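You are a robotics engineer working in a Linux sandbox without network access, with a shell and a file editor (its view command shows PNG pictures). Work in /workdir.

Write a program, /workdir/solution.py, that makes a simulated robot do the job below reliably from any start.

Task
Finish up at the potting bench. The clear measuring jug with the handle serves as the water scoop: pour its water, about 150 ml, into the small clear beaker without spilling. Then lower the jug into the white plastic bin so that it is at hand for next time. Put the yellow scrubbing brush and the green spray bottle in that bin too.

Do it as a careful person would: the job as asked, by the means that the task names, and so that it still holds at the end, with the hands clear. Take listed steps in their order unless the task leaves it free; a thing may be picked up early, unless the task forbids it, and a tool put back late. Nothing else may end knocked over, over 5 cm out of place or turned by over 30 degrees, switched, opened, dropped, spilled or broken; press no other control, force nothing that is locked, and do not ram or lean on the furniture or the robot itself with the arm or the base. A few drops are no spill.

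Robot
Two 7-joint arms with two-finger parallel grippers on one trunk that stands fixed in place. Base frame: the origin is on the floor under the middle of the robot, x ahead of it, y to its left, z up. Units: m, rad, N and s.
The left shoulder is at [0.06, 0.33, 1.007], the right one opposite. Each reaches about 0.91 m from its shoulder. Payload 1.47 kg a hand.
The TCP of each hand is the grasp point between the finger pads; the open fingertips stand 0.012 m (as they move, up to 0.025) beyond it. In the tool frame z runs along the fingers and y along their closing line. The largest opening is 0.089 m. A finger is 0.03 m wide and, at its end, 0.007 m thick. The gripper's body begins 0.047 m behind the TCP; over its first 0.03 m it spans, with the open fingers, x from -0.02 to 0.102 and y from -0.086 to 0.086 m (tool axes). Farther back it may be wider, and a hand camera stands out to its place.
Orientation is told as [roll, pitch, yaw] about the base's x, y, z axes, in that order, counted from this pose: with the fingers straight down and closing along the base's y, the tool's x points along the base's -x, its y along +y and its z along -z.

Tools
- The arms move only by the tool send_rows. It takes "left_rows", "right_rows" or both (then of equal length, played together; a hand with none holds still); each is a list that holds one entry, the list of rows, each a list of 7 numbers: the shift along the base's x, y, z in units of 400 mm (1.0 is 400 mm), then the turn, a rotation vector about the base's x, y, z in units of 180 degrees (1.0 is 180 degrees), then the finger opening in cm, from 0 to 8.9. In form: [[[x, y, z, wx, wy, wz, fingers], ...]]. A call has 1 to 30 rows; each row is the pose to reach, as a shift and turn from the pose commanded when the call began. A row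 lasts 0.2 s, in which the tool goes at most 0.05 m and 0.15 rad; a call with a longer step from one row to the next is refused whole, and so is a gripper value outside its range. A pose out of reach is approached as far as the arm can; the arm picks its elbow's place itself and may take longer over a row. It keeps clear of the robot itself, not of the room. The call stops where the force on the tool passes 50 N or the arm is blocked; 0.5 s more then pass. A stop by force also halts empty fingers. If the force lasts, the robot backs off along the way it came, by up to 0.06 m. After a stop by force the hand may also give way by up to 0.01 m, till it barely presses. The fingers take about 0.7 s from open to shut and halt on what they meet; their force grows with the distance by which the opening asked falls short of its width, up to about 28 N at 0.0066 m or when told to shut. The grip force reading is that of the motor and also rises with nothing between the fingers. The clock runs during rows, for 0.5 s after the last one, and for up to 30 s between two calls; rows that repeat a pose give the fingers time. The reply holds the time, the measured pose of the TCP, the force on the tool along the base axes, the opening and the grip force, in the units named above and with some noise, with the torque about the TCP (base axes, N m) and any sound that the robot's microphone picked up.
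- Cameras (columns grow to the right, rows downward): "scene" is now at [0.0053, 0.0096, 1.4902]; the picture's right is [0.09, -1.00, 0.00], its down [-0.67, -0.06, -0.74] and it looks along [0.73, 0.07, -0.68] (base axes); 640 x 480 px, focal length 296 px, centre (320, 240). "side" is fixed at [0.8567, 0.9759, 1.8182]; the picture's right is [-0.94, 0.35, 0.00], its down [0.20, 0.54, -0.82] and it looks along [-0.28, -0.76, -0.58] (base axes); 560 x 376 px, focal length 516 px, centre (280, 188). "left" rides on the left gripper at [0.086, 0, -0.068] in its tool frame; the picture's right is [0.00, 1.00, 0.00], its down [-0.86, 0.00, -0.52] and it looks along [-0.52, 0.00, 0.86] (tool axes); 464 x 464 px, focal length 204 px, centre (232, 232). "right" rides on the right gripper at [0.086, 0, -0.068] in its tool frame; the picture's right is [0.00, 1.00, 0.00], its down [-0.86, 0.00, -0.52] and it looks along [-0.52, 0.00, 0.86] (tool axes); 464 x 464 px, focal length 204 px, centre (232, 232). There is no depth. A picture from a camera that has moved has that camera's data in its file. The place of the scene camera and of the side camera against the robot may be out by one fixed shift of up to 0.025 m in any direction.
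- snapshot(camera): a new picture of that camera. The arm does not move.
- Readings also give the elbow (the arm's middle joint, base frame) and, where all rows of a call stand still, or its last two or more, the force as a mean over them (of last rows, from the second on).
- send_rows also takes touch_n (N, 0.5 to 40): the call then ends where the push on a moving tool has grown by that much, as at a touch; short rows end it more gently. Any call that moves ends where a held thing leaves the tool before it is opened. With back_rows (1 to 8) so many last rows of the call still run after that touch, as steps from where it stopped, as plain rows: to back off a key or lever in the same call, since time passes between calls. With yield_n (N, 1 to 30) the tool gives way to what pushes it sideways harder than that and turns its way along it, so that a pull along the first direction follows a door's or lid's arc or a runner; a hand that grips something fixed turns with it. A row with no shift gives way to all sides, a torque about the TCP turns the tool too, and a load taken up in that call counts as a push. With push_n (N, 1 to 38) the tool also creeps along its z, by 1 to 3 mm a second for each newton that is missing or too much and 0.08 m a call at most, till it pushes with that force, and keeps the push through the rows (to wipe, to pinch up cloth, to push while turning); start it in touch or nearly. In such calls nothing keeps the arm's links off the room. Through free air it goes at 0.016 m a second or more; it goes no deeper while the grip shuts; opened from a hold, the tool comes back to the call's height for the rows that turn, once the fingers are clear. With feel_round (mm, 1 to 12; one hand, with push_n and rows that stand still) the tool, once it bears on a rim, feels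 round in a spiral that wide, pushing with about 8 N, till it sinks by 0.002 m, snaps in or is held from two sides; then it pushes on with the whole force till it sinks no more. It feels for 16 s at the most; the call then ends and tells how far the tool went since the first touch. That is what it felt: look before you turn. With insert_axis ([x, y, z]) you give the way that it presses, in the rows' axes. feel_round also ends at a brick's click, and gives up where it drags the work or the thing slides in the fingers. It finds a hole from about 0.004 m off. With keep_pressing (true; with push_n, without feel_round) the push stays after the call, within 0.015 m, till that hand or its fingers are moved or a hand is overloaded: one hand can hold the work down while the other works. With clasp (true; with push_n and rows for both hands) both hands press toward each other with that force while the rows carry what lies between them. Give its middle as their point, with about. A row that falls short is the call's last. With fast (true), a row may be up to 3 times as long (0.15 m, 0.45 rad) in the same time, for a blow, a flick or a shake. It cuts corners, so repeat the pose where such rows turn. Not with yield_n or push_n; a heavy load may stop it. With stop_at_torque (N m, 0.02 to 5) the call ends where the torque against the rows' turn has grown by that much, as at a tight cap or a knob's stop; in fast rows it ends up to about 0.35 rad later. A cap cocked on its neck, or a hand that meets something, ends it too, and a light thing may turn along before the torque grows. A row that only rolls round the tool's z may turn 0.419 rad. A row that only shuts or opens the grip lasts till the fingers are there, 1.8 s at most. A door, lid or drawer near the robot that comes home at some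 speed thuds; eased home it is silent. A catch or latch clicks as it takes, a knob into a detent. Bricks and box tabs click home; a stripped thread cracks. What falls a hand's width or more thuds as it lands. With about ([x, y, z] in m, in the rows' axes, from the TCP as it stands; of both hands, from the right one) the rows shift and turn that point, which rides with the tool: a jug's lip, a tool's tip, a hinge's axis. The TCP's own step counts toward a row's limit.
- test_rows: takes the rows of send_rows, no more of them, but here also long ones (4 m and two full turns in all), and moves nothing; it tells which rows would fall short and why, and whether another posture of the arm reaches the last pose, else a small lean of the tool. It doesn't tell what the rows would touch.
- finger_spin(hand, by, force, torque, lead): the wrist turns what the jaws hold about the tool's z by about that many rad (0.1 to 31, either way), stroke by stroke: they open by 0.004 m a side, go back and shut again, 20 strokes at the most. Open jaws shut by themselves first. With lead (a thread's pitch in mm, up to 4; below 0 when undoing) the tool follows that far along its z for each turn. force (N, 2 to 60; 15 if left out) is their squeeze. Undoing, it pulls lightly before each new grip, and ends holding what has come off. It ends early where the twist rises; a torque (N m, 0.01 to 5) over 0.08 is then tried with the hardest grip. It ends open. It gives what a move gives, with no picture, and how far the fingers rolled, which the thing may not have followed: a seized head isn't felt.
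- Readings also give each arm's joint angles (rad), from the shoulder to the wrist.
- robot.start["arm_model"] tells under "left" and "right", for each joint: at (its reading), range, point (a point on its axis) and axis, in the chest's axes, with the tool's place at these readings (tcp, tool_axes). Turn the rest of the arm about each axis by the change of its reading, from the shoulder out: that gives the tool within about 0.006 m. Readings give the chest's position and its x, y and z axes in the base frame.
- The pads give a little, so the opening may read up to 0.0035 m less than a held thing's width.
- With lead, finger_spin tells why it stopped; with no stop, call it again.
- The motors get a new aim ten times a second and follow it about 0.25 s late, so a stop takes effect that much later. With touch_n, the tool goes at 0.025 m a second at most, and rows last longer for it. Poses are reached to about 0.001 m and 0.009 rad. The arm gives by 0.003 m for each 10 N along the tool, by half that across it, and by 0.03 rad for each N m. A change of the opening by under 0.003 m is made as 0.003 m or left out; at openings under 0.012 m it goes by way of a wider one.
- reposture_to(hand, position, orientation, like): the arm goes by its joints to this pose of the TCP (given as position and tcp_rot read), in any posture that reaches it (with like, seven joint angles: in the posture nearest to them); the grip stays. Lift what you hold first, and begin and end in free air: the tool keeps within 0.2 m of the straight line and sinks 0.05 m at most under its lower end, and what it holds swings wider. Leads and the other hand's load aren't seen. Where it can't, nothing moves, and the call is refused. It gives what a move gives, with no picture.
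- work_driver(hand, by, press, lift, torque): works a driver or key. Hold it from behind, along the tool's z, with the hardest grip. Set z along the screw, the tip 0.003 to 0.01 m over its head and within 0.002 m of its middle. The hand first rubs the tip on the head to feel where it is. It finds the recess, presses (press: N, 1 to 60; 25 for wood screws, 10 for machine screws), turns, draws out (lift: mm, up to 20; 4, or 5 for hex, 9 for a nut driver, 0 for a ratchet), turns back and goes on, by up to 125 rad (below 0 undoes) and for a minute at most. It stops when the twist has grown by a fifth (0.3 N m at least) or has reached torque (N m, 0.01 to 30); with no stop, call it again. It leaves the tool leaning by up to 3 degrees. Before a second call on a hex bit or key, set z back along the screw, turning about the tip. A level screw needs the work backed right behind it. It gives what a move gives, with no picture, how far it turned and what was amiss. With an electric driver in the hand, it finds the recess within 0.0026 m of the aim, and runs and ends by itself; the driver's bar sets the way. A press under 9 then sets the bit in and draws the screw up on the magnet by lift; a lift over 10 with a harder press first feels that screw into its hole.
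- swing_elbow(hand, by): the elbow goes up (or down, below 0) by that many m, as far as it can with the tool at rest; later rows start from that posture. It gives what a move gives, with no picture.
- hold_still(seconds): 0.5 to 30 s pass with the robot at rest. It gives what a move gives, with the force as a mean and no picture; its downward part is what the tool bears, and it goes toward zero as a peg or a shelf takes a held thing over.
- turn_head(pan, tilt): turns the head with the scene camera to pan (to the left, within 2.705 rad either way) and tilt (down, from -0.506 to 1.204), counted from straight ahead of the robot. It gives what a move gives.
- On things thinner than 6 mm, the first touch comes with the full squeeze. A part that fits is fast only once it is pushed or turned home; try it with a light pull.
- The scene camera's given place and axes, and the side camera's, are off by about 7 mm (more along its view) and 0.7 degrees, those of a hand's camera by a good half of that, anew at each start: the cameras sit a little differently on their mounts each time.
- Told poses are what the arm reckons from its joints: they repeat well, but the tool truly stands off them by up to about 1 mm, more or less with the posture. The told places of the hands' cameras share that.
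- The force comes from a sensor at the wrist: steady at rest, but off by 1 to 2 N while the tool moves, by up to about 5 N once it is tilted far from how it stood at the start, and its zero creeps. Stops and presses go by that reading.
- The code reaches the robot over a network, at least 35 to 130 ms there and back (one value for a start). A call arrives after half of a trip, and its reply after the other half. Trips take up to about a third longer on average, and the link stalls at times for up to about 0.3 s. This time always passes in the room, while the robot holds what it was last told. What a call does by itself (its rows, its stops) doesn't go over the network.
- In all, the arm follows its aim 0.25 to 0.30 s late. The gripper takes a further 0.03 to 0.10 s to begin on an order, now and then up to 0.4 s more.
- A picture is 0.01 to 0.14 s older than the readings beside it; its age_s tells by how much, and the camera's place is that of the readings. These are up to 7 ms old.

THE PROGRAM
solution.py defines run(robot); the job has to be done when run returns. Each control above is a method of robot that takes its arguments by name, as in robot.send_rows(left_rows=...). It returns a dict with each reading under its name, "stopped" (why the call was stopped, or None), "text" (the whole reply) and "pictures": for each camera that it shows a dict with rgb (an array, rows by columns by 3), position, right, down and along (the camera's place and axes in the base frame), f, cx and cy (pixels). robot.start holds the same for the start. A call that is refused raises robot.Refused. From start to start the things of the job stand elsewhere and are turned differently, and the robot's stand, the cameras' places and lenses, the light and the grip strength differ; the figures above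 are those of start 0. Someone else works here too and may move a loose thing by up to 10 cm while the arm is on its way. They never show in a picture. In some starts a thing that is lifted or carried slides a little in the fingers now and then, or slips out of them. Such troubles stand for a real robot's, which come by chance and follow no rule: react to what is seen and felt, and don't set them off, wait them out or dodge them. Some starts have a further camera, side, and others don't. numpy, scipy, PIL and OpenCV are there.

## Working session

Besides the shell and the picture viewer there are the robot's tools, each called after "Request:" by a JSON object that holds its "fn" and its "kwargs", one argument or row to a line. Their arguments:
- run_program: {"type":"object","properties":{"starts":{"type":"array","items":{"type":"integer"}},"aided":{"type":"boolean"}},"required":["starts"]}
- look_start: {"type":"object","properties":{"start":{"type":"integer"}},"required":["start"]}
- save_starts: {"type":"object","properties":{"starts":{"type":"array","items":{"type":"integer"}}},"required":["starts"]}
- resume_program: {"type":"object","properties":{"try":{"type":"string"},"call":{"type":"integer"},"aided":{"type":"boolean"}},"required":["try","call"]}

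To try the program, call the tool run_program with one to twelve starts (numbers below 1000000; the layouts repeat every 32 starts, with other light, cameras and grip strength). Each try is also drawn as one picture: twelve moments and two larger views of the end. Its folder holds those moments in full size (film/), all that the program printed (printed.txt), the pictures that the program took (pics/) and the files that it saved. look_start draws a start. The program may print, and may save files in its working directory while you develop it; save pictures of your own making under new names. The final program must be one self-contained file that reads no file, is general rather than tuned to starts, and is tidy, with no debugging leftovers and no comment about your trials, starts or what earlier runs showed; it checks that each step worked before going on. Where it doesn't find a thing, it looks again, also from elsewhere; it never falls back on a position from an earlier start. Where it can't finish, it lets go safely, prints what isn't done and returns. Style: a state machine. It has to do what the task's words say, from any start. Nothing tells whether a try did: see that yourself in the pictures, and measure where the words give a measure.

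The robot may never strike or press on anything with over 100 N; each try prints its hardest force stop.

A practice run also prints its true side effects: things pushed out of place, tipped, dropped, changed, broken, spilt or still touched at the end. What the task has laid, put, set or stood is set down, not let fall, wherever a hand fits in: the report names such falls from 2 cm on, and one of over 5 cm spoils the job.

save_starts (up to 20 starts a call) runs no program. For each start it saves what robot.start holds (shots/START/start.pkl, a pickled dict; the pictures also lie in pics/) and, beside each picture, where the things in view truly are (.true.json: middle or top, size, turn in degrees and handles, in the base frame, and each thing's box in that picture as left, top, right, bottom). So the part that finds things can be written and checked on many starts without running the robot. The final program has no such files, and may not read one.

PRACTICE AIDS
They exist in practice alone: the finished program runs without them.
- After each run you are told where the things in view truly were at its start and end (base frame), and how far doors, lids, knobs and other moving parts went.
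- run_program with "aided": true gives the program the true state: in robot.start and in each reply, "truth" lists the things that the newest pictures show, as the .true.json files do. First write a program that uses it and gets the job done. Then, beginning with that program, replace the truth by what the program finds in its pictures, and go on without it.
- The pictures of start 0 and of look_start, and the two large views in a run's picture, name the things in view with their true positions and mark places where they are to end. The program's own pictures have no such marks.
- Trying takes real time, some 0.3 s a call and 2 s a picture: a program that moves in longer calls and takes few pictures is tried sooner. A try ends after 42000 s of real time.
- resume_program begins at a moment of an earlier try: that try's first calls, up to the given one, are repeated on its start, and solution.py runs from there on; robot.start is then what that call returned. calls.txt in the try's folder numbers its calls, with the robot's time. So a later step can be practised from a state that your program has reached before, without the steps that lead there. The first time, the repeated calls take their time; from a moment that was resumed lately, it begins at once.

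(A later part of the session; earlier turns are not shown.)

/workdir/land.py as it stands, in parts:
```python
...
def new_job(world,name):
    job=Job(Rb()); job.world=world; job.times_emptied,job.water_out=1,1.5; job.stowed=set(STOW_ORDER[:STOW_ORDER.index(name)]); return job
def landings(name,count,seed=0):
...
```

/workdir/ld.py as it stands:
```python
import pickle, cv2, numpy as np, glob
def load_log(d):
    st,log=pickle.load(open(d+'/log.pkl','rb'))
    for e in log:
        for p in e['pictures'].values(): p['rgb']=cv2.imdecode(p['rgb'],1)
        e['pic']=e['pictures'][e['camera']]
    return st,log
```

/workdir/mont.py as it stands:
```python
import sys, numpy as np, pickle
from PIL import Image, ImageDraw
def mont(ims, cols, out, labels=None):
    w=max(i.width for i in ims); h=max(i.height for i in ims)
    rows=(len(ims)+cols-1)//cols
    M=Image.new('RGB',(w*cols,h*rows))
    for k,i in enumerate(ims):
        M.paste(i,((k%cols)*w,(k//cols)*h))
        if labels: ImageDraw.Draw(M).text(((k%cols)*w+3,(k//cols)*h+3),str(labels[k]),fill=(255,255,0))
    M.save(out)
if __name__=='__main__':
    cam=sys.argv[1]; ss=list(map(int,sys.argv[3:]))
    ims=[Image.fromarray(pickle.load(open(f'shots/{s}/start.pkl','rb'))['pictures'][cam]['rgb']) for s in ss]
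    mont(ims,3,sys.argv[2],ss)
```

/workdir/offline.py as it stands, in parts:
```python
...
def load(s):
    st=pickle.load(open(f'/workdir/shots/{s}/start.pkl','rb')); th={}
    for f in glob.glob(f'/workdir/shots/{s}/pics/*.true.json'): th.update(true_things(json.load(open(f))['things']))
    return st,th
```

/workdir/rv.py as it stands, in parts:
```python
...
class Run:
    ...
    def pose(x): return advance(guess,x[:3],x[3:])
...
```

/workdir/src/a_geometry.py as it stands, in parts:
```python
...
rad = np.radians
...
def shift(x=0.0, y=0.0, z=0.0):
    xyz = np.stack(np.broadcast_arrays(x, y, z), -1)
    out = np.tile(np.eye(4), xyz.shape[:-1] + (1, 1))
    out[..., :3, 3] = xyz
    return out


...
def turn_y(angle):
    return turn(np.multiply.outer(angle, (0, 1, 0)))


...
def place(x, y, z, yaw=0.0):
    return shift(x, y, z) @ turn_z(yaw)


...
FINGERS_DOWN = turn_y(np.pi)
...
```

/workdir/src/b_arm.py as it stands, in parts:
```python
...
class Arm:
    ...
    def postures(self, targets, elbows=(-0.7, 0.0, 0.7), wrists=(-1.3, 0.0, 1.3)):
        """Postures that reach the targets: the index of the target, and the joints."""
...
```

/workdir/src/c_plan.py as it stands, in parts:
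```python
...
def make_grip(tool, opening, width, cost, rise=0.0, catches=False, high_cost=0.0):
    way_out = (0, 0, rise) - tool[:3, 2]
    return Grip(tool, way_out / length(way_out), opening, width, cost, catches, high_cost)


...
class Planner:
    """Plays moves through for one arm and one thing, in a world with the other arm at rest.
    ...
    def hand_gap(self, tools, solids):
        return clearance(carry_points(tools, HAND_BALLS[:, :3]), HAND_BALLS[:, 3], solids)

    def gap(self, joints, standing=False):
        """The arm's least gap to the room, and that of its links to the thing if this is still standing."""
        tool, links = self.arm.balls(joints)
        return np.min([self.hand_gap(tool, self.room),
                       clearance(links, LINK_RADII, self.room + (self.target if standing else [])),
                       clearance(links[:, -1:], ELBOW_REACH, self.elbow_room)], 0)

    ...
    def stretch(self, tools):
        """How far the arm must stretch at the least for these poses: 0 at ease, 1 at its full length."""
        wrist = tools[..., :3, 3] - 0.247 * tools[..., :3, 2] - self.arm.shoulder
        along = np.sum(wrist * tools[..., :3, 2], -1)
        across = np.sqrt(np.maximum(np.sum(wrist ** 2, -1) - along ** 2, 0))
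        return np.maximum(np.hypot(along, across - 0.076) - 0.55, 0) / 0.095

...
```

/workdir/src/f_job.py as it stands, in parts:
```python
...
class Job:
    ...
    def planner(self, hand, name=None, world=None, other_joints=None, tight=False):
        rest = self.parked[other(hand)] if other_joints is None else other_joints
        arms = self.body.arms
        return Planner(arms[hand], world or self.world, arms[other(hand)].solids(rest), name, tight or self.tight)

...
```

```bash
cd /workdir; sed -n 330,620p src/f_job.py; cat src/e_body.py
```

```text
            self.draw_back(hand, UP)
        raise Trouble(f"the {hand} arm has no clear way")

    def go_to_lookout(self, lookout):
        """Raises both hands high over the bench, where their cameras see all of it."""
        for hand in sorted(HANDS, key=lambda hand: -self.body.tool(hand)[0, 3]):
            if np.abs(self.body.joints(hand) - self.lookout[hand]).max() > 0.8:
                self.swing_to(hand, self.parked[hand])
        for hand, arm in self.body.arms.items():
            self.body.follow(hand, [arm.pose_at(*lookout)], pace=0.045)

    def tipped(self, degrees):
        """The tool's poses at these tilts of the jug over the beaker."""
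        pour = self.errand.pour
        return pouring_pose(pour.beaker, pour.heading, pour.extra, rad(degrees)) @ self.errand.hold

    def standing_below(self):
        """The held thing's pose on the bench right below the hand."""
        pose = self.body.tool(self.errand.hand) @ invert(self.errand.hold)
        if not has_fallen(pose):
            pose = place(*pose[:3, 3], yaw_of(pose))
        return shift(z=BENCH - SHAPES[self.errand.name].lowest(pose)) @ pose

    def carry_on(self):
        """The state that goes on with what is held. Water is only poured from a sound grip."""
        errand = self.errand
        if must_stand_up(errand.name, self.world):
            return self.stand_up
        if errand.spot is not None:
            return self.bring
        if self.must_pour(errand.name):
            return self.bring if errand.has_slid or errand.setbacks >= MOST_SETBACKS else self.bring_to_beaker
        return self.draw_in

    def let_go(self):
        """Leaves nothing in the hands, and the hands clear."""
        with suppress(Trouble):
            if self.holds_something():
                self.body.lower_until_borne(self.errand.hand, 0.3)
                self.errand.goal = self.standing_below()
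            if self.errand:
                self.open_and_leave()

    # ---- states

    def begin(self):
        self.body.call("turn_head", pan=0.0, tilt=0.72)
        return self.survey

    def survey(self):
        """Finds all that is still needed."""
        self.errand = None
        for name in self.look_for(["bin", *self.left_to_stow()] + ["beaker"] * self.must_pour("jug")):
            affected = {"bin": ("water", *STOW_ORDER), "beaker": ("water", "jug"), "jug": ("water", "jug")}
            for key in affected.get(name, (name,)):
                self.given_up[key] = f"the {SHAPES[name].label} was not found"
        if not any(self.errands_begun.values()):
            self.world = self.eyes.with_clutter(self.world)
        return self.choose

    def choose(self):
        """Picks the next thing, the hand and the grip."""
        if not self.left_to_stow():
            return None
        name = self.left_to_stow()[0]
        if self.must_pour(name) and has_fallen(self.world.things[name]):
            self.given_up["water"] = "the jug fell over"
        for tight in (False, True):
            self.tight = tight
            options = self.errands_for(name) if self.errands_begun[name] < MOST_ERRANDS else []
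            if options:
                self.errand = min(options, key=lambda option: option[0])[1]
                self.errands_begun[name] += 1
                self.errand.grip.cost += FAILED_COST      # taken back if the grip works
                return self.approach
        if self.must_pour(name):
            self.given_up["water"] = self.given_up[name] = "no hand could pour from the jug"
        elif self.world.in_bin(name):
            self.stowed.add(name)
        else:
            self.given_up[name] = "no hand could take it there"
        return self.choose

    def approach(self):
        """Brings the open hand close, and measures the thing at each stop until two looks agree."""
        errand, body = self.errand, self.body
        planned = self.world.things[errand.name]
        self.swing_to(other(errand.hand), self.parked[other(errand.hand)])
        body.set_fingers(errand.hand, errand.grip.opening)
        self.swing_to(errand.hand, errand.hover)
        distance = HOVER
        for _ in range(6):
            before = self.world.things[errand.name]
            self.confirm(errand.name, self.eyes.look(errand.hand), planned, 0.025, rad(15))
            now = self.world.things[errand.name]
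            if distance == CLOSE_BY and not has_moved(before, now, 0.006, rad(6)):
                return self.take
            distance = CLOSE_BY
            body.follow(errand.hand, [now @ errand.grip.backed_off(distance)], pace=0.02)
        raise Trouble(f"the {errand.label} does not show steadily")

    def take(self):
        """Grips and lifts the thing, and checks that it hangs as it should."""
        errand, body = self.errand, self.body
        pose = self.world.things[errand.name]
        body.follow(errand.hand, [pose @ errand.grip.backed_off(CLOSE_BY), pose @ errand.grip.tool], pace=0.005,
                    touch_n=4)
        empty = body.load(errand.hand)
        if abs(body.set_fingers(errand.hand, 0.0) - errand.grip.width) > 0.006:
            raise Trouble(f"the fingers did not close on the {errand.label} as they should")
        errand.hold = errand.grip.tool
        errand.grip.cost -= FAILED_COST
        self.check_hold()
        if must_stand_up(errand.name, self.world):
            return self.stand_up
        body.follow(errand.hand, [shift(z=0.025) @ body.tool(errand.hand)], pace=0.008)
        weight = body.load(errand.hand) - empty
        self.check_hold()
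        return self.put_back if weight < LEAST_WEIGHT or errand.has_slid else self.carry_on()

    def stand_up(self):
        """Raises the lying bottle onto its foot, for a new grip."""
        errand = self.errand
        ways = self.planner(errand.hand, errand.name).stands_up(self.held_plans())
        if not len(ways):
            self.let_go()
            return self.survey
        way = ways.best(1)[0]
        errand.goal = errand.spot = way.goal
        self.body.follow(errand.hand, way.route, pace=0.008, twist=0.05)
        return self.set_down

    def put_back(self):
        """Stands the thing on the bench for a new grip: right below the hand, if there is room for that."""
        errand = self.errand
        errand.goal = errand.spot = self.standing_below()
        route = shift(z=np.array([0.015, 0.0])) @ errand.goal @ errand.hold
        if not self.is_clear(route):
            return self.bring
        self.body.follow(errand.hand, route[:1], pace=0.004, twist=0.03)
        return self.set_down

    def bring_to_beaker(self):
        errand, body = self.errand, self.body
        pours = self.planner(errand.hand, "jug").pours(self.held_plans())
        if not len(pours):
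            return self.bring
        body.follow(errand.hand, pours.route[0], pace=0.02, twist=0.08)
        errand.pour = Pour(self.world.things["beaker"], pours.heading[0], pours.extra[0], body.load(errand.hand))
        return self.pour

    def pour(self):
        """Tips the jug about its lip. Until the water runs, the grip and the beaker are measured anew.

        Then it is emptied in one even turn: a full stream holds together, whereas a trickle scatters drops.
        """
        errand = self.errand
        planned, hold = errand.pour.beaker, errand.hold
        for degrees, twist in POUR_STEPS:
            self.confirm("beaker", self.check_hold(), planned, 0.02, np.inf)
            errand.pour.beaker = self.world.things["beaker"]
            if errand.has_slid:
                raise Trouble("the jug has slid in the fingers")
            route = self.tipped(degrees)
            if has_moved(hold, errand.hold, 0.004, rad(3)) and not self.is_clear(route):
                raise Trouble("the jug has turned in the fingers")
            self.body.follow(errand.hand, route, pace=0.012, twist=twist)
        self.body.call("hold_still", seconds=2.5)
        self.times_emptied += 1
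        return self.tip_back

    def tip_back(self):
        """Rights the jug, and weighs how much water has left it."""
        errand, body = self.errand, self.body
        tilt = np.degrees(tilt_of(body.tool(errand.hand) @ invert(errand.hold)))
        route = self.tipped([degrees for degrees in (78, 62, 45) if degrees < tilt - 3] + [20])
        body.follow(errand.hand, route, pace=0.012, twist=0.08)
        self.water_out += errand.pour.load - body.load(errand.hand)
        errand.pour = None
        if self.times_emptied > 1 and not self.poured:
            self.given_up["water"] = "none came out of the jug"
        if self.must_pour("jug"):
            self.find("beaker", self.look_all_round())
        else:
            self.check_hold()
        return self.carry_on()

    def draw_in(self):
        """Before the thing is lifted over the bin's rim, it is carried low to a safe part of the bench."""
        errand = self.errand
        if SHAPES[errand.name].lowest(self.world.things[errand.name]) < BENCH + BIN_HEIGHT:
            planner = self.planner(errand.hand, errand.name)
            ways = planner.stows(planner.low_moves(self.held_plans()))
            if len(ways):
                self.body.follow(errand.hand, ways.via[:1], pace=0.02)
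                self.check_hold()
                if errand.has_slid:
                    return self.put_back
        return self.bring

    def bring(self):
        """Carries the thing to just over its spot: in the bin, or on the bench if it needs a new grip."""
        errand, body = self.errand, self.body
        planner, planned, ways = self.planner(errand.hand, errand.name), self.world.things["bin"], []
        if errand.spot is not None:
            ways = planner.sets_down(self.held_plans(), errand.spot[None], [0.0], OVER_BENCH, (0.0,))
        elif not self.must_pour(errand.name) and errand.setbacks < MOST_SETBACKS:
            ways = planner.stows(self.held_plans())
            ways = self.sparing(errand.name, ways, self.world)[1] if len(ways) else ways
        if not len(ways):
            ways = self.way_to_regrip(errand.name, {errand.hand: self.held_plans()})[2]
        if ways is None:
            ways = planner.shifts(self.held_plans(), body.tool(errand.hand)[:2, 3])
        if not len(ways) and not self.tight:
            self.tight = True
            return self.bring
        if not len(ways):
            errand.goal = self.standing_below()
            return self.set_down
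        errand.goal, hold = ways.goal[0], errand.hold
        body.follow(errand.hand, ways.route[0, :4], pace=0.025)
        self.confirm("bin", self.look_all_round(), planned, 0.012, rad(4))
        if has_moved(hold, errand.hold, 0.004, rad(2)):
            return self.bring
        errand.over = body.tool(errand.hand)
        body.follow(errand.hand, [shift(z=LAST_DROP) @ errand.goal @ errand.hold], pace=0.005, touch_n=4)
        return self.set_down

    def set_down(self):
        """Lowers the thing until it stands, and lets go."""
        errand = self.errand
        above = (self.body.tool(errand.hand) - errand.goal @ errand.hold)[2, 3]
        self.body.lower_until_borne(errand.hand, max(above, LAST_DROP) + 0.025)
        if not self.holds_something():
            raise Trouble(f"the {errand.label} is no longer in the fingers")
        self.note(errand.name, errand.goal)
        self.open_and_leave()
        return self.check_place

    def check_place(self):
        """Looks where the thing has come to stand: from close by, or else from the lookouts."""
        errand = self.errand
        views = self.eyes.look(errand.hand)
        if errand.name == "jug" and self.world.in_bin("jug"):
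            self.note("jug", Finder("jug", views, self.world, JUG_IN_BIN).near(errand.goal))
        elif not self.follow_up(errand.name, views) and self.look_for([errand.name]):
            return self.survey
        if errand.spot is None and self.world.in_bin(errand.name) and not self.must_pour(errand.name):
            self.stowed.add(errand.name)
        return self.survey

    def recover(self):
        """Goes on with what is still held, after a new look. Else takes the hand away and starts afresh."""
        errand = self.errand
        self.body.call("hold_still", seconds=1.0)
        if self.holds_something():
            errand.setbacks += 1
            if errand.setbacks > 2 * MOST_SETBACKS:
                self.let_go()
                return self.survey
            if errand.pour:
                return self.tip_back
            if errand.over is not None:
                way_back, errand.over = errand.over, None
                self.blocked_spots.append(errand.goal)
                self.body.follow(errand.hand, [way_back], pace=0.01)
            views = self.look_all_round()
            for name in self.world.things.keys() - self.stowed - {errand.name}:
                self.follow_up(name, views)
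            return self.carry_on()
        if errand:
            if errand.hold is not None:
                self.world = self.world.without(errand.name)
            with suppress(Trouble):
                self.open_and_leave()
        return self.survey


def run(robot):
    Job(robot).run()
# ---------------------------------------------------------------- driving the robot

class Trouble(Exception):
    """A step did not go as it should."""


class Body:
    """The robot's controls, with the latest readings."""

    def __init__(self, robot):
        self.robot = robot
        self.readings = dict(robot.start)
        self.arms = {hand: Arm(robot.start, hand) for hand in HANDS}
        self.fingers = {hand: self.width(hand) for hand in HANDS}     # the opening last asked for

    def call(self, control, **arguments):
        try:
            reply = getattr(self.robot, control)(**arguments)
        except self.robot.Refused as refusal:
            raise Trouble(f"{control} was refused: {refusal}") from refusal
        self.readings.update(reply)
        return reply

    def tool(self, hand):
        pose = shift(*self.readings[hand + "_position"])
        pose[:3, :3] = Rotation.from_euler("xyz", self.readings[hand + "_tcp_rot"]).as_matrix()
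        return pose @ FINGERS_DOWN

    def joints(self, hand):
        return np.array(self.readings[hand + "_joint angles"])

    def width(self, hand):
        return self.readings[hand + "_width"]

    def load(self, hand):
        """The downward force on the hand at rest. Only differences at one attitude of the tool mean much."""
        return -self.call("hold_still", seconds=1.0)[hand + "_mean force"][2]

    def send(self, hand, poses, **options):
        """One call that leads through the poses, a row for each. Returns why it stopped, if it did."""
        move, spin = difference(self.tool(hand), np.array(poses))
        rows = np.c_[move / 0.4, spin / np.pi, np.full(len(poses), min(100 * self.fingers[hand], 8.9))]
        return self.call("send_rows", **{hand + "_rows": [rows.tolist()]}, **options)["stopped"]

    def rows_to(self, hand, route, pace, twist):
        poses, start = [], self.tool(hand)
        for end in route:
            move, spin = difference(start, end)
            count = int(max(length(move) / pace, length(spin) / twist)) + 1
            poses += [advance(start, move * k / count, spin * k / count) for k in range(1, count + 1)]
            start = end
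        return poses

    def follow(self, hand, route, pace=0.03, twist=0.1, **options):
        """Moves in straight lines through the route's poses. Pace (m) and twist (rad) are the steps of a row."""
        poses = self.rows_to(hand, route, pace, twist)
        for part in np.array_split(poses, -(-len(poses) // 29)):
            stopped = self.send(hand, self.rows_to(hand, part[:1], 0.045, 0.14)[-2:] + list(part[1:]), **options)
            if not stopped and has_moved(self.tool(hand), part[-1], 0.004, 0.04):
                stopped = self.send(hand, self.rows_to(hand, part[-1:], pace / 2, twist / 2)[:30], **options)
            if stopped:
                raise Trouble(f"the {hand} hand was stopped: {stopped}")
            if has_moved(self.tool(hand), part[-1], 0.012, 0.08):
                raise Trouble(f"the {hand} hand fell short")

    def lower_until_borne(self, hand, depth):
        """Goes straight down, gently, until something takes the load off the hand or stops it twice at one height."""
        hanging, lowest, last_touch = self.load(hand), shift(z=-depth) @ self.tool(hand), np.inf
        for _ in range(12):
            stopped = self.send(hand, self.rows_to(hand, [lowest], 0.002, 0.1)[:30], touch_n=3.5)
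            if stopped and "blocked" in stopped:
                break
            if stopped:
                self.send(hand, [shift(z=-0.0012) @ self.tool(hand)])
                if hanging - self.load(hand) > 1.5 or last_touch - self.tool(hand)[2, 3] < 0.0008:
                    return
                last_touch = self.tool(hand)[2, 3]
            if self.tool(hand)[2, 3] < lowest[2, 3] + 0.002:
                break
        raise Trouble(f"nothing took the load off the {hand} hand")

    def set_fingers(self, hand, opening):
        self.fingers[hand] = opening
        self.send(hand, [self.tool(hand)])
        self.call("hold_still", seconds=0.5)
        return self.width(hand)

    def swing(self, hand, joints):
        """Goes to a posture by the joints. A call that is refused, or ends in another posture, is repeated."""
        tool = self.arms[hand].forward(joints[None])[0][0]
        angles = Rotation.from_matrix((tool @ invert(FINGERS_DOWN))[:3, :3]).as_euler("xyz")
        for _ in range(3):
            with suppress(Trouble):
                reply = self.call("reposture_to", hand=hand, position=tool[:3, 3].tolist(),
                                  orientation=angles.tolist(), like=joints.tolist())
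                if reply["stopped"] or np.abs(self.joints(hand) - joints).max() < 0.5:
                    break
        if has_moved(self.tool(hand), tool, 0.015, 0.1):
            raise Trouble(f"the {hand} arm did not get to its posture")

    def picture(self, camera):
        return self.call("snapshot", camera=camera)["pictures"][camera]
```

```bash
cd /workdir; cat land.py; echo ------; cat build.sh; echo ------; cat src/z_resume.py src/z_drop.py; echo -----; cat runs/041_start3411/printed.txt; tail -30 runs/041_start3411/calls.txt
```

```text
"""Samples where a slipped thing may come to lie, outside the bin."""
from rv import *
ROUTES=[r for t in 'ab' for r in pickle.load(open(f'v/routes_{t}.pkl','rb'))]
class Rb:
    start=pickle.load(open('shots/0/start.pkl','rb'))
def new_job(world,name):
    job=Job(Rb()); job.world=world; job.times_emptied,job.water_out=1,1.5; job.stowed=set(STOW_ORDER[:STOW_ORDER.index(name)]); return job
def landings(name,count,seed=0):
    rng=np.random.default_rng(seed); rows=[(r,P) for r in ROUTES if r['name']==name for P in r['poses']]; out=[]; inside=0
    while len(out)<count:
        r,P=rows[rng.integers(len(rows))]; w=World(**r['world']); l=(invert(w.things['bin'])@P)[:2,3]
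        if (np.abs(l)<BIN_HALF-0.01).all(): inside+=1; continue
        for k in range(200):
            Q=place(0,0,BENCH,rng.uniform(-np.pi,np.pi))@SHAPES[name].lying()[rng.integers(2)]
            Q[:2,3]=P[:2,3]+0.03*Q[:2,2]+rng.normal(0,0.025+0.0005*k,2); pts=carry_points(Q,SHAPES[name].points)
            if clearance(pts[None],0.0,w.obstacles(without=name))[0]>0.002 and pts[:,0].min()>w.front and not w.within_walls(name,Q): out.append(w.moved(name,Q)); break
    return out,inside
if __name__=='__main__':
    name=sys.argv[1]; worlds,inside=landings(name,int(sys.argv[2])); bad=0; t0=time.time()
    if len(sys.argv)>3: exec(open(sys.argv[3]).read())
    job=new_job(worlds[0],name)
    for i,w in enumerate(worlds):
        job.world=w; ok=None
        for job.tight in (False,True):
            for hand in HANDS:
                p=job.planner(hand,name); takes=p.takes(job.grips['raise' if name=='bottle' else name],job.lookout[hand],8)
                if len(takes) and (name!='bottle' or len(p.stands_up(takes))): ok=hand; break
            if ok: break
        if not ok:
            bad+=1; Q=w.things[name]; c=carry_points(Q,np.array([[0,0,{'bottle':0.157,'jug':0.13,'brush':0.04}[name]]]))[0]; d=np.array([c[0]-0.06,c[1]-0.33*np.sign(c[1])])
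            print(i,'at',c[:2].round(2),'dist',length(d).round(2),'axis vs outward',round(np.degrees(wrap(np.arctan2(Q[1,2],Q[0,2])-np.arctan2(d[1],d[0])))),'to wall',round(w.wall-c[0],2),'to bin',clearance(c[None,None],0.0,solids_at('bin',w.things['bin']),0.3).round(2))
    print(name,'no way',bad,'of',len(worlds),'; into the bin',inside,round(time.time()-t0),'s')
------
#!/bin/bash
cd /workdir/src
case $1 in
 aided) cat a_geometry.py b_arm.py c_plan.py d_eyes_aided.py e_body.py f_job.py z_record.py > ../solution.py;;
 record) cat a_geometry.py b_arm.py c_plan.py e_body.py d_eyes.py f_job.py z_record.py > ../solution.py;;
 resume) cat a_geometry.py b_arm.py c_plan.py e_body.py d_eyes.py f_job.py z_record.py z_resume.py > ../solution.py;;
 pour) cat a_geometry.py b_arm.py c_plan.py e_body.py d_eyes.py f_job.py z_pour.py > ../solution.py;;
 slide) cat a_geometry.py b_arm.py c_plan.py e_body.py d_eyes.py f_job.py z_slide.py > ../solution.py;;
 unhook) cat a_geometry.py b_arm.py c_plan.py e_body.py d_eyes.py f_job.py z_unhook.py > ../solution.py;;
 drop) cat a_geometry.py b_arm.py c_plan.py e_body.py d_eyes.py f_job.py z_record.py z_drop.py > ../solution.py;;
 *) cat a_geometry.py b_arm.py c_plan.py e_body.py d_eyes.py f_job.py > ../solution.py;;
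esac
python3 -m py_compile ../solution.py && wc -l ../solution.py
------


_recorded = run
def run(robot):
    import pickle, glob
    d, at, name = open('/workdir/resume.txt').read().split(); d = '/workdir/runs/' + d
    hits = [pickle.load(open(d + '/calls.pkl', 'rb'))[int(at) - 1]]
    first, log = pickle.load(open(d + '/log.pkl', 'rb')); print('resumed', d)
    now = dict(robot.start)
    class R:
        start = first; Refused = robot.Refused
        def __getattr__(s, n): return getattr(robot, n)
    def begin(self):
        self.body.readings.update(now); self.body.call('hold_still', seconds=0.5)
        self.body.fingers = {hand: self.body.width(hand) for hand in HANDS}
        self.world = World(**hits[0]['world'])
        for c, v in log[-1]['cams'].items(): vars(self.eyes.cameras[c]).update(v)
        self.times_emptied, self.water_out = 1, 1.5
        e = hits[0]['errand']
        self.stowed = set(STOW_ORDER[:STOW_ORDER.index(name)]); self.errands_begun[name] = 1
        self.world = self.world.without(name)
        if e:
            self.body.set_fingers(e['hand'], 0.056); self.draw_back(e['hand'], UP)
        return self.survey
    Job.begin = begin
    _recorded(R())


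import inspect
DROP = {"jug", "brush", "bottle"}
_follow = Body.follow
def follow(self, hand, route, **k):
    frame = inspect.stack(0)[1]
    job = frame.frame.f_locals.get('self'); e = getattr(job, 'errand', None)
    if frame.function == 'bring' and e.name in DROP and not job.must_pour(e.name) and e.spot is None and len(route) == 4:
        DROP.discard(e.name)
        rng = np.random.default_rng(int(abs(self.joints(hand)).sum() * 1000))
        poses = self.rows_to(hand, route, 0.025, 0.1)
        _follow(self, hand, poses[:rng.integers(2, max(3, int(0.7 * len(poses))))])
        print('drop', e.name, np.round(self.tool(hand)[:3, 3], 2), self.readings['time_s'])
        self.set_fingers(hand, 0.089 if e.name == 'bottle' else e.grip.opening); self.set_fingers(hand, 0.0)
        raise Trouble('let go for practice')
    return _follow(self, hand, route, **k)
Body.follow = follow
-----
Trouble in bring: the left hand was stopped: stopped in row 12 (left hand): the held thing left the tool; the commanded pose is now the measured one.
Not done: the spray bottle is not in the bin (no hand could take it there).
93 182.9 s snapshot
94 183.0 s snapshot
95 187.9 s reposture_to
96 188.7 s send_rows
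97 189.8 s hold_still
98 193.7 s reposture_to
99 193.8 s snapshot
100 195.6 s send_rows
101 195.7 s snapshot
102 199.4 s send_rows
103 201.0 s hold_still
104 203.0 s send_rows
105 204.1 s hold_still
106 204.1 s snapshot
107 205.7 s send_rows
108 207.3 s hold_still
109 207.4 s snapshot
110 210.5 s send_rows
111 210.6 s snapshot
112 214.2 s send_rows
113 215.7 s hold_still
114 216.9 s send_rows
115 218.0 s hold_still
116 220.4 s send_rows
117 224.6 s reposture_to
118 226.7 s send_rows
119 229.5 s send_rows
120 229.5 s snapshot
121 229.6 s snapshot
122 229.7 s snapshot
```

```bash
cd /workdir; cat fake.py; cat cov.py
```

```text
"""Offline stand-in: kinematics + perfect eyes + injected troubles. usage: fake.py TROUBLE_LEVEL seeds..."""
import sys, pickle, json, glob, time, traceback
exec(open('/workdir/solution.py').read().split('_run = run')[0])
NAMES={'measuring jug':('jug',-0.015),'lab beaker':('beaker',0.002),'linen basket':('bin',0),'bench brush':('brush',0),'plant mister':('bottle',0.0075)}
def load(s):
    st=pickle.load(open(f'/workdir/shots/{s}/start.pkl','rb')); th={}
    for f in glob.glob(f'/workdir/shots/{s}/pics/*.true.json'):
        for t in json.load(open(f))['things']:
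            if t['name'] in NAMES:
                n,dx=NAMES[t['name']]; th[n]=place(t['centre'][0],t['centre'][1],BENCH,rad(t['yaw']))@shift(dx,0,0)
    return st,th
FRONT=pickle.load(open('/workdir/v/front.pkl','rb'))
class Fake:
    class Refused(Exception): pass
    def __init__(s,seed,level):
        s.start,s.th=load(seed%32); s.front=FRONT[seed%32]; s.rng=np.random.default_rng(seed); s.level=level
        s.arms={h:Arm(s.start,h) for h in HANDS}; s.q={h:np.array(s.start[h+'_joint angles']) for h in HANDS}
        s.w={h:0.0888 for h in HANDS}; s.held=None; s.water=1.5; s.ev=[]; s.n=0; s.rows=0; s.pics=0; s.min_gap=(1,'')
        s.budget={'slide':3,'slip':1,'move':1}
    def tool(s,h): return s.arms[h].forward(s.q[h][None])[0][0]
    def world(s): return World(s.front,-0.65,dict(s.th),[])
    def floor(s,n): return BENCH+BIN_FLOOR*s.world().within_walls(n,s.th[n],0.01)
    def reply(s,stopped=None):
        r={'stopped':stopped,'time_s':0}; s.n+=1
        for h in HANDS:
            T=s.tool(h); f=0
            if s.held and s.held[1]==h:
                n=s.held[0]; f=-{'jug':1.7+s.water,'brush':1.5,'bottle':5}[n]+5000*max(0,s.floor(n)-SHAPES[n].lowest(s.th[n]))
            r.update({h+'_position':T[:3,3],h+'_tcp_rot':Rotation.from_matrix((T@invert(FINGERS_DOWN))[:3,:3]).as_euler('xyz'),h+'_joint angles':s.q[h].copy(),h+'_width':s.w[h],h+'_mean force':[0,0,f]})
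        return r
    def turn_head(s,**k): return s.reply()
    def hold_still(s,**k): return s.reply()
    def snapshot(s,camera): s.pics+=1; return {'pictures':{camera:None},'stopped':None}
    def reposture_to(s,hand,position,orientation,like):
        if s.rng.random()<0.03*s.level: raise s.Refused('no way')
        s.q[hand]=np.array(like); return s.reply()
    def chance(s,kind,p):
        if s.budget[kind]>0 and s.rng.random()<p*s.level: s.budget[kind]-=1; return True
    def free(s,n,P):
        w=s.world(); pts=carry_points(P,SHAPES[n].points)
        return clearance(pts[None],0.0,w.obstacles(without=n))[0]>0.004 and pts[:,0].min()>s.front
    def drop(s,n):
        P=s.th[n]; c=carry_points(P,SHAPES[n].middle)[0]; lie=s.rng.random()<0.6 and not (n=='jug' and s.water>0)
        for k in range(500):
            Q=place(*(c[:2]+s.rng.normal(0,0.01+0.0005*k,2)),BENCH,s.rng.uniform(-3.14,3.14) if lie else yaw_of(P))
            if lie: Q=Q@SHAPES[n].lying()[s.rng.integers(2)]
            if s.free(n,Q) and (s.world().within_walls(n,Q) or not s.world().within_walls(n,Q,0.06)): break
        s.th[n]=Q; s.ev.append(f'SLIP {n}{" lying" if lie else ""}{" in bin" if s.world().in_bin(n) else ""}')
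    def send_rows(s,left_rows=None,right_rows=None,touch_n=None):
        h='left' if left_rows else 'right'; rows=np.array((left_rows or right_rows)[0]); T0=s.tool(h); arm=s.arms[h]
        assert 1<=len(rows)<=30; steps=np.diff(np.vstack([np.zeros(6),rows[:,:6]]),axis=0)
        if length(steps[:,:3]).max()*0.4>0.05 or length(steps[:,3:]).max()*np.pi>0.19: s.ev.append('LONG ROW'); raise s.Refused('long row')
        for row in rows:
            s.rows+=1; T=advance(T0,row[:3]*0.4,row[3:6]*np.pi)
            for _ in range(3): s.q[h]=np.clip(s.q[h]+np.clip(arm.correction(s.q[h][None],T[None])[0][0],-0.4,0.4),*np.array(s.start['arm_model'][h]['range']).T)
            T=s.tool(h); f=row[6]/100
            if s.held and s.held[1]==h:
                n,_,hold=s.held
                if f>s.w[h]:
                    s.held=None; s.w[h]=f; gap=SHAPES[n].lowest(s.th[n])-s.floor(n)
                    if gap>0.003: s.ev.append(f'FALL {n} {gap:.3f}')
                    P=s.th[n]
                    if not has_fallen(P): s.th[n]=place(P[0,3],P[1,3],s.floor(n),yaw_of(P))
                    continue
                s.th[n]=T@invert(hold); low=SHAPES[n].lowest(s.th[n])-s.floor(n)
                if n=='jug' and tilt_of(s.th[n])>rad(80) and s.water and not has_fallen(s.picked):
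                    s.water=0; off=length((carry_points(s.th[n],JUG_LIP[None])[0]-s.th['beaker'][:3,3])[:2])
                    if off>0.03: s.ev.append(f'SPILL {off:.3f}')
                if low>0.02 and s.chance('slide',0.004):
                    d=min(low,s.rng.choice([0.005,0.008,0.02])); s.held=(n,h,shift(*s.picked[2,:3]*d)@hold@turn_y(s.rng.normal(0,0.06 if n=='jug' else 0.02))); s.th[n]=T@invert(s.held[2]); s.ev.append(f'slide {n} {d:.3f}')
                if low>0.02 and tilt_of(s.th[n])<rad(25) and s.chance('slip',0.005):
                    s.held=None; s.w[h]=0; s.drop(n); return s.reply('the held thing left the tool')
                if touch_n and low<0: return s.reply('touch')
            else:
                s.w[h]=f
                if f==0:
                    for n,gs in (('jug',jug_grips()+pouring_grips()),('brush',brush_grips()),("bottle",bottle_grips()+raising_grips())):
                        for g in gs:
                            if not s.held and not has_moved(s.th[n]@g.tool,T,0.008,0.1): s.held=(n,h,invert(s.th[n])@T); s.w[h]=g.width; s.picked=s.th[n]; s.ev+=[('head' if g.width<0.03 else 'collar')+h[0]+str(np.round(s.th[n][:2,3],2))]*(n=='bottle')
            if s.chance('move',0.002):
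                n=s.rng.choice(list(s.th)); w=s.world()
                if not (s.held and s.held[0]==n) and (n=='bin' or not w.in_bin(n)) and length(s.th[n][:3,3]-T[:3,3])>0.16 and not (n=='beaker' and tilt_of(s.th['jug'])>rad(50)):
                    inside=[m for m in s.th if m!='bin' and w.in_bin(m)] if n=='bin' else []
                    for _ in range(30):
                        a=s.rng.uniform(0,6.3); D=shift(0.08*np.cos(a),0.08*np.sin(a))
                        pts=carry_points(D@s.th[n],SHAPES[n].points); o=w
                        for m in inside: o=o.without(m)
                        if clearance(pts[None],0.0,o.obstacles(without=n))[0]>0.02 and pts[:,0].min()>s.front and not(s.held and s.held[0] in inside):
                            for m in [n]+inside: s.th[m]=D@s.th[m]
                            s.ev.append(f'move {n}'); break
        return s.reply()
class Eyes:
    def __init__(s,body): s.body=body
    def look(s,*names): return [s.body.picture(n) for n in names or range(3)]
    def with_clutter(s,world): return world
    def get_bearings(s,views): return replace(R.world(),clutter=[box_solid((R.front+0.15,0.5,0.9),(R.front+0.45,0.75,0.94))])
class Finder:
    def __init__(s,name,views,world,look=None): s.name=name
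    def near(s,pose): return R.th[s.name]
    def around(s,pose): return R.th[s.name] if length((pose-R.th[s.name])[:2,3])<0.14 and has_fallen(pose)==has_fallen(R.th[s.name]) else None
    def anywhere(s,may_lie,unless=None): return R.th[s.name]
    def as_seen(s,tool,hold): return hold
    def slide(s,tool,seen,catches): return invert(R.held[2])@seen if R.held and has_moved(seen,R.held[2],0.003,0.03) else np.eye(4)
import io, contextlib
for seed in map(int,sys.argv[2:]):
    R=Fake(seed,float(sys.argv[1])); t0=time.time(); out=io.StringIO(); job=Job(R); costs=[]
    def spar(name,ways,world,count=12,f=job.sparing):
        t=time.time(); r=f(name,ways,world,count)
        if count==12 and job.errand: costs.append(f'{r[1].cost[0]:.1f}/{r[0]:.0f}({time.time()-t:.0f}s)')
        return r
    job.sparing=spar
    with contextlib.redirect_stdout(out):
        try: job.run()
        except Exception: print('CRASH',traceback.format_exc())
    w=R.world(); ok=all(w.in_bin(n) for n in STOW_ORDER) and R.water==0
    lines=[l.replace('Trouble in ','')[:70] if 'Trouble' in l else l for l in out.getvalue().splitlines() if not l.startswith('Done')]
    print(seed,'OK' if ok else 'FAIL',list(job.errands_begun.values()),['lying '+n for n in STOW_ORDER if has_fallen(R.th[n])],R.ev,*costs,f'calls {R.n} rows {R.rows} pics {R.pics} {time.time()-t0:.0f}s',*lines[:14],sep=' ',flush=True)
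"""Which bottle grips does the fake run use, with a given set of angles? usage: cov.py "angles" seeds"""
import sys,re
src=open('/workdir/fake.py').read()
src=src.replace("s.ev+=[('head' if g.width<0.03 else 'collar')+h[0]","s.ev+=[('head' if g.width<0.03 else 'collar%d'%abs(round(np.degrees(np.arctan2(-g.tool[1,2],-g.tool[0,2])))))+h[0]")
exec(src)
```

```bash
cd /workdir; cat rv.py | head -40; cat sub.py; cat > /tmp/optA.py <<'EOF'
def raising_grips():
    return [make_grip(place(0, 0, 0.157, side * np.pi / 2) @ turn_y(rad(lean)) @ FINGERS_DOWN @ shift(z=-back),
                      0.046, 0.032, 0.05 * abs(90 - lean))
            for side in (-1, 1) for lean, back in ((90, 0.012), (76, 0.015), (103, 0.013),(120,0.0155),(135,0.0185))]
Planner.stands_up=lambda self,plans: plans
EOF
cat > /tmp/optB.py <<'EOF'
HOVER=0.07
EOF
export OMP_NUM_THREADS=1
grep -n "exec" rv.py
```

```text
"""Helpers to replay the perception of a recorded run (solution.py namespace from src)."""
import pickle, json, glob, time, sys
exec(''.join(open(f'/workdir/src/{f}.py').read() for f in ('a_geometry','b_arm','c_plan','e_body','d_eyes','f_job')))
np.set_printoptions(precision=3,suppress=True,linewidth=200)
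from ld import load_log
from PIL import Image
from mont import mont
NAMES={'measuring jug':('jug',-0.015),'lab beaker':('beaker',0.002),'linen basket':('bin',0),'bench brush':('brush',0),'plant mister':('bottle',0.0075)}
TN={v[0]:k for k,v in NAMES.items()}
CEN={'jug':(0.015,0,0.0725),'brush':(0,0,0.042),'bottle':(-0.0075,0,0.1125),'bin':(0,0,.05),'beaker':(-0.002,0,.0475)}; HAN={'jug':(0.0955,0,0.08),'brush':(-0.0098,0,0.075)}
def true_things(lst):
    out={}
    for t in lst:
        if t['name'] in NAMES:
            n,dx=NAMES[t['name']]; out[n]=place(t['centre'][0],t['centre'][1],t.get('foot_top_z',[BENCH])[0],rad(t['yaw']))@shift(dx,0,0)
    return out
def tool_of(r,hand):
    pose = shift(*r[hand + "_position"]); pose[:3, :3] = Rotation.from_euler("xyz", r[hand + "_tcp_rot"]).as_matrix()
    return pose @ FINGERS_DOWN
def view_of(e,C):
    c=e['camera']; return View(e['pic'],C[c],None if c=='scene' else (tool_of(e['readings'],c),e['readings'][c+'_width']))
def errs(n,P,t):
    o=[np.round((carry_points(P,np.array([CEN[n]]))[0]-t['centre'])*1000).astype(int)]
    if n in HAN: o.append(np.round((carry_points(P,np.array([HAN[n]]))[0]-t['handles'][0])*1000).astype(int))
    return np.hstack(o+[round(np.degrees(tilt_of(P)))-t.get('tilt',0)])
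def short(n,P,truth):
    t=[t for t in truth or [] if t['name']==TN[n]]
    if P is None: return 'None'
    if not t: return '?'
    a=errs(n,P,t[0]); return f'{np.abs(a[:-1]).max()}/{a[-1]}'
def overlay(v,rgb,items,scale=1,col=(0,255,255)):
    im=cv2.resize(rgb,None,fx=scale,fy=scale,interpolation=cv2.INTER_CUBIC).copy()
    for name,P in items:
      if SHAPES[name].parts:
        for _,part in SHAPES[name].parts:
            px=(v.project(carry_points(P,part))+0.5)*scale-0.5
            cv2.polylines(im,[cv2.convexHull(np.round(np.clip(px,-3000,3000)*8).astype(np.int32))],True,col,1,cv2.LINE_AA,3)
      else:
        for c in LOOKS[name].curves:
            px=(v.project(carry_points(P,c.points))+0.5)*scale-0.5
def sub(p,*pairs):
    p='/workdir/'+p; s=open(p).read()
    for a,b in pairs:
        if isinstance(a,tuple): a=s[s.index(a[0]):s.index(a[1],s.index(a[0]))]
        assert a in s,(p,a); s=s.replace(a,b)
    open(p,'w').write(s)
3:exec(''.join(open(f'/workdir/src/{f}.py').read() for f in ('a_geometry','b_arm','c_plan','e_body','d_eyes','f_job')))
```

```bash
cd /workdir; export OMP_NUM_THREADS=1
cat > /tmp/optA.py <<'EOF'
import rv
def raising_grips():
    return [make_grip(place(0, 0, 0.157, side * np.pi / 2) @ turn_y(rad(lean)) @ FINGERS_DOWN @ shift(z=-back),
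                      0.046, 0.032, 0.05 * abs(90 - lean))
            for side in (-1, 1) for lean, back in ((90, 0.012), (76, 0.015), (103, 0.013),(120,0.0155),(135,0.0185))]
rv.raising_grips=raising_grips
Planner.stands_up=lambda self,plans: plans
EOF
cat > /tmp/optB.py <<'EOF'
import rv
rv.HOVER=0.07
EOF
cat /tmp/optA.py /tmp/optB.py > /tmp/optAB.py
(timeout 500 python land.py bottle 120 /tmp/optB.py > /tmp/B.txt &) ; timeout 500 python land.py bottle 120 /tmp/optAB.py > /tmp/AB.txt; sleep 20; cat /tmp/B.txt; echo; cat /tmp/AB.txt
```

```text
0 at [0.84 0.15] dist 0.8 axis vs outward 37 to wall 0.11 to bin [0.18]
2 at [0.81 0.1 ] dist 0.78 axis vs outward -28 to wall 0.19 to bin [0.09]
4 at [0.89 0.19] dist 0.84 axis vs outward -13 to wall 0.1 to bin [0.13]
5 at [0.78 0.32] dist 0.72 axis vs outward 22 to wall 0.16 to bin [0.3]
7 at [0.85 0.26] dist 0.79 axis vs outward 56 to wall 0.09 to bin [0.25]
11 at [0.85 0.26] dist 0.79 axis vs outward -9 to wall 0.09 to bin [0.24]
12 at [0.84 0.26] dist 0.79 axis vs outward 69 to wall 0.15 to bin [0.3]
15 at [0.89 0.17] dist 0.85 axis vs outward -74 to wall 0.05 to bin [0.08]
21 at [0.84 0.37] dist 0.78 axis vs outward 21 to wall 0.11 to bin [0.28]
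25 at [ 0.64 -0.  ] dist 0.67 axis vs outward -125 to wall 0.3 to bin [0.08]
28 at [0.83 0.31] dist 0.77 axis vs outward -16 to wall 0.1 to bin [0.07]
29 at [0.85 0.27] dist 0.79 axis vs outward 57 to wall 0.09 to bin [0.18]
39 at [0.8 0.3] dist 0.74 axis vs outward 40 to wall 0.15 to bin [0.3]
40 at [0.77 0.22] dist 0.71 axis vs outward 40 to wall 0.18 to bin [0.16]
42 at [0.79 0.13] dist 0.76 axis vs outward 7 to wall 0.14 to bin [0.05]
52 at [0.89 0.44] dist 0.84 axis vs outward 76 to wall 0.05 to bin [0.3]
57 at [0.85 0.39] dist 0.8 axis vs outward 19 to wall 0.08 to bin [0.3]
61 at [0.77 0.32] dist 0.71 axis vs outward 53 to wall 0.16 to bin [0.2]
62 at [0.76 0.3 ] dist 0.7 axis vs outward 63 to wall 0.19 to bin [0.23]
71 at [0.85 0.24] dist 0.79 axis vs outward 57 to wall 0.14 to bin [0.26]
73 at [0.76 0.1 ] dist 0.74 axis vs outward -25 to wall 0.18 to bin [0.22]
74 at [0.83 0.4 ] dist 0.77 axis vs outward 10 to wall 0.11 to bin [0.23]
77 at [0.79 0.16] dist 0.75 axis vs outward -23 to wall 0.16 to bin [0.07]
82 at [0.79 0.24] dist 0.74 axis vs outward 41 to wall 0.15 to bin [0.28]
85 at [0.87 0.33] dist 0.81 axis vs outward 37 to wall 0.11 to bin [0.28]
87 at [0.79 0.4 ] dist 0.73 axis vs outward 12 to wall 0.15 to bin [0.3]
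90 at [0.87 0.28] dist 0.81 axis vs outward 47 to wall 0.13 to bin [0.22]
94 at [0.79 0.23] dist 0.74 axis vs outward 41 to wall 0.2 to bin [0.22]
100 at [0.57 0.04] dist 0.59 axis vs outward -82 to wall 0.32 to bin [0.07]
106 at [0.86 0.09] dist 0.83 axis vs outward 3 to wall 0.09 to bin [0.08]
107 at [0.8  0.05] dist 0.79 axis vs outward 35 to wall 0.14 to bin [0.14]
109 at [0.77 0.17] dist 0.73 axis vs outward 51 to wall 0.17 to bin [0.14]
116 at [0.81 0.14] dist 0.77 axis vs outward 80 to wall 0.18 to bin [0.19]
bottle no way 33 of 120 ; into the bin 193 11 s
```

```bash
sleep 15; tail -3 /tmp/B.txt; echo; tail -1 /tmp/AB.txt; cd /workdir; python - <<'EOF'
import pickle
st=pickle.load(open('shots/0/start.pkl','rb')); m=st['arm_model']['left']
import numpy as np; np.set_printoptions(precision=3,suppress=True)
print(np.array(m['range']));print(np.array(m['point']));print(np.array(m['at']))
EOF
```

```text
bottle no way 33 of 120 ; into the bin 193 11 s
[[-3.054  3.054]
 [-2.025  2.059]
 [-3.054  3.054]
 [-0.052  3.159]
 [-3.054  3.054]
 [-1.658  3.107]
 [-3.054  3.054]]
[[0.06  0.33  0.   ]
 [0.06  0.33  0.   ]
 [0.014 0.398 0.281]
 [0.055 0.368 0.295]
 [0.292 0.211 0.502]
 [0.292 0.211 0.502]
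 [0.354 0.168 0.405]]
[ 0.979 -0.284 -0.337  1.43  -0.101  1.978 -2.528]
```

```bash
cd /workdir; export OMP_NUM_THREADS=1; cat land2.py | head -40; cat > land4.py <<'EOF'
from land import *
import rv
worlds,inside=landings('bottle',120)
job=new_job(worlds[0],'bottle'); job.tight=True
for i in map(int,sys.argv[1:]):
    job.world=w=worlds[i]; pose=w.things['bottle']; p=job.planner('left','bottle')
    print(i,pose[:3,3],pose[:3,1],pose[:3,2])
    for side in (-1,1):
      for lean,back in ((90,.012),(103,.013),(120,.0155),(135,.0185),(145,.021)):
        g=make_grip(place(0, 0, 0.157, side * np.pi / 2) @ turn_y(rad(lean)) @ FINGERS_DOWN @ shift(z=-back),0.046,0.032,0)
        T=pose@g.tool
        if T[2,2]>0: continue
        idx,q=p.arm.postures(T[None])
        print(' ',side,lean,T[:3,3],T[:3,2],'stretch',p.stretch(T).round(2),'postures',len(q),'gap',p.gap(q,True) if len(q) else None,'hand',p.hand_gap(T[None],p.room))
EOF
python land4.py 5 42 87
```

```text
from land import *
worlds,_=landings('bottle',120); job=new_job(worlds[0],'bottle'); job.tight=True
bad=[int(l.split()[0]) for l in open('v/l1.txt') if l[0].isdigit()]
for i in bad:
    w=job.world=worlds[i]; o=[]
    for hand in HANDS:
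        s=job.planner(hand,'bottle'); grips=job.grips['raise']; pose=w.things['bottle']; tools=np.array([g.tool for g in grips])
        index,joints=s.arm.postures(pose@tools); n=[len(index)]
        if len(index):
            plans=Plans(choice=index,grip=tools[index],joints=joints,gripping=joints.copy(),cost=np.zeros(len(index)))
            plans=plans[s.gap(joints,standing=True)>s.margin]; n.append(len(plans))
            hv=pose@np.array([g.backed_off(CLOSE_BY) for g in grips]); n.append(len(s.play(plans,hv[plans.choice,None],standing=True)))
            hv=pose@np.array([g.backed_off(HOVER) for g in grips]); n.append(len(s.play(plans,hv[plans.choice,None],standing=True)))
            t=s.takes(grips,job.lookout[hand],8); n.append(len(t))
        o.append(n)
    c=carry_points(pose,np.array([[0,0,0.157]]))[0]
    print(i,c[:2].round(2),o)
5 [0.639 0.266 0.932] [-0.081 -0.032 -0.996] [ 0.926  0.368 -0.087]
  -1 90 [0.786 0.324 0.93 ] [-0.081 -0.032 -0.996] stretch 1.5 postures 0 gap None hand [0.006]
  -1 103 [0.783 0.323 0.931] [ 0.129  0.051 -0.99 ] stretch 0.91 postures 6 gap [0.007 0.007 0.007 0.007 0.007 0.007] hand [0.007]
  -1 120 [0.779 0.321 0.932] [ 0.393  0.156 -0.906] stretch 0.17 postures 8 gap [0.007 0.007 0.007 0.007 0.007 0.007 0.007 0.007] hand [0.007]
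  -1 135 [0.774 0.319 0.932] [ 0.597  0.238 -0.766] stretch 0.0 postures 7 gap [0.007 0.007 0.007 0.007 0.007 0.007 0.007] hand [0.007]
  -1 145 [0.77  0.317 0.931] [ 0.712  0.283 -0.643] stretch 0.0 postures 7 gap [-0.009 -0.009 -0.009 -0.009 -0.009 -0.009 -0.009] hand [0.007]
42 [0.64  0.152 0.932] [-0.086  0.013 -0.996] [ 0.985 -0.147 -0.087]
  -1 90 [0.796 0.129 0.93 ] [-0.086  0.013 -0.996] stretch 1.89 postures 0 gap None hand [-0.016]
  -1 103 [0.793 0.129 0.931] [ 0.138 -0.02  -0.99 ] stretch 1.26 postures 0 gap None hand [-0.02]
  -1 120 [0.788 0.13  0.932] [ 0.418 -0.062 -0.906] stretch 0.47 postures 7 gap [-0.016 -0.016 -0.016 -0.016 -0.016 -0.016 -0.016] hand [-0.016]
  -1 135 [0.783 0.131 0.932] [ 0.636 -0.095 -0.766] stretch 0.0 postures 7 gap [-0.013 -0.013 -0.013 -0.013 -0.013 -0.013 -0.013] hand [-0.013]
  -1 145 [0.779 0.132 0.931] [ 0.758 -0.113 -0.643] stretch 0.0 postures 8 gap [-0.011 -0.011 -0.011 -0.011 -0.011 -0.011 -0.011 -0.011] hand [-0.011]
87 [0.642 0.356 0.932] [-0.083 -0.026 -0.996] [ 0.95   0.299 -0.087]
  -1 90 [0.792 0.403 0.93 ] [-0.083 -0.026 -0.996] stretch 1.61 postures 0 gap None hand [0.006]
  -1 103 [0.789 0.402 0.931] [ 0.133  0.042 -0.99 ] stretch 0.99 postures 2 gap [0.007 0.007] hand [0.007]
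  -1 120 [0.785 0.401 0.932] [ 0.403  0.127 -0.906] stretch 0.21 postures 9 gap [0.007 0.007 0.007 0.007 0.007 0.007 0.007 0.007 0.007] hand [0.007]
  -1 135 [0.78  0.399 0.932] [ 0.613  0.193 -0.766] stretch 0.0 postures 6 gap [0.007 0.007 0.007 0.007 0.007 0.007] hand [0.007]
  -1 145 [0.776 0.398 0.931] [ 0.731  0.23  -0.643] stretch 0.0 postures 7 gap [-0.009 -0.009 -0.009 -0.009 -0.009 -0.009 -0.009] hand [0.007]
```

```bash
cd /workdir; export OMP_NUM_THREADS=1; timeout 500 python land.py bottle 120 /tmp/optA.py
```

```text
12 at [0.84 0.26] dist 0.79 axis vs outward 69 to wall 0.15 to bin [0.3]
13 at [0.71 0.16] dist 0.68 axis vs outward -85 to wall 0.28 to bin [0.2]
15 at [0.89 0.17] dist 0.85 axis vs outward -74 to wall 0.05 to bin [0.08]
29 at [0.85 0.27] dist 0.79 axis vs outward 57 to wall 0.09 to bin [0.18]
42 at [0.79 0.13] dist 0.76 axis vs outward 7 to wall 0.14 to bin [0.05]
52 at [0.89 0.44] dist 0.84 axis vs outward 76 to wall 0.05 to bin [0.3]
71 at [0.85 0.24] dist 0.79 axis vs outward 57 to wall 0.14 to bin [0.26]
116 at [0.81 0.14] dist 0.77 axis vs outward 80 to wall 0.18 to bin [0.19]
bottle no way 8 of 120 ; into the bin 193 7 s
```

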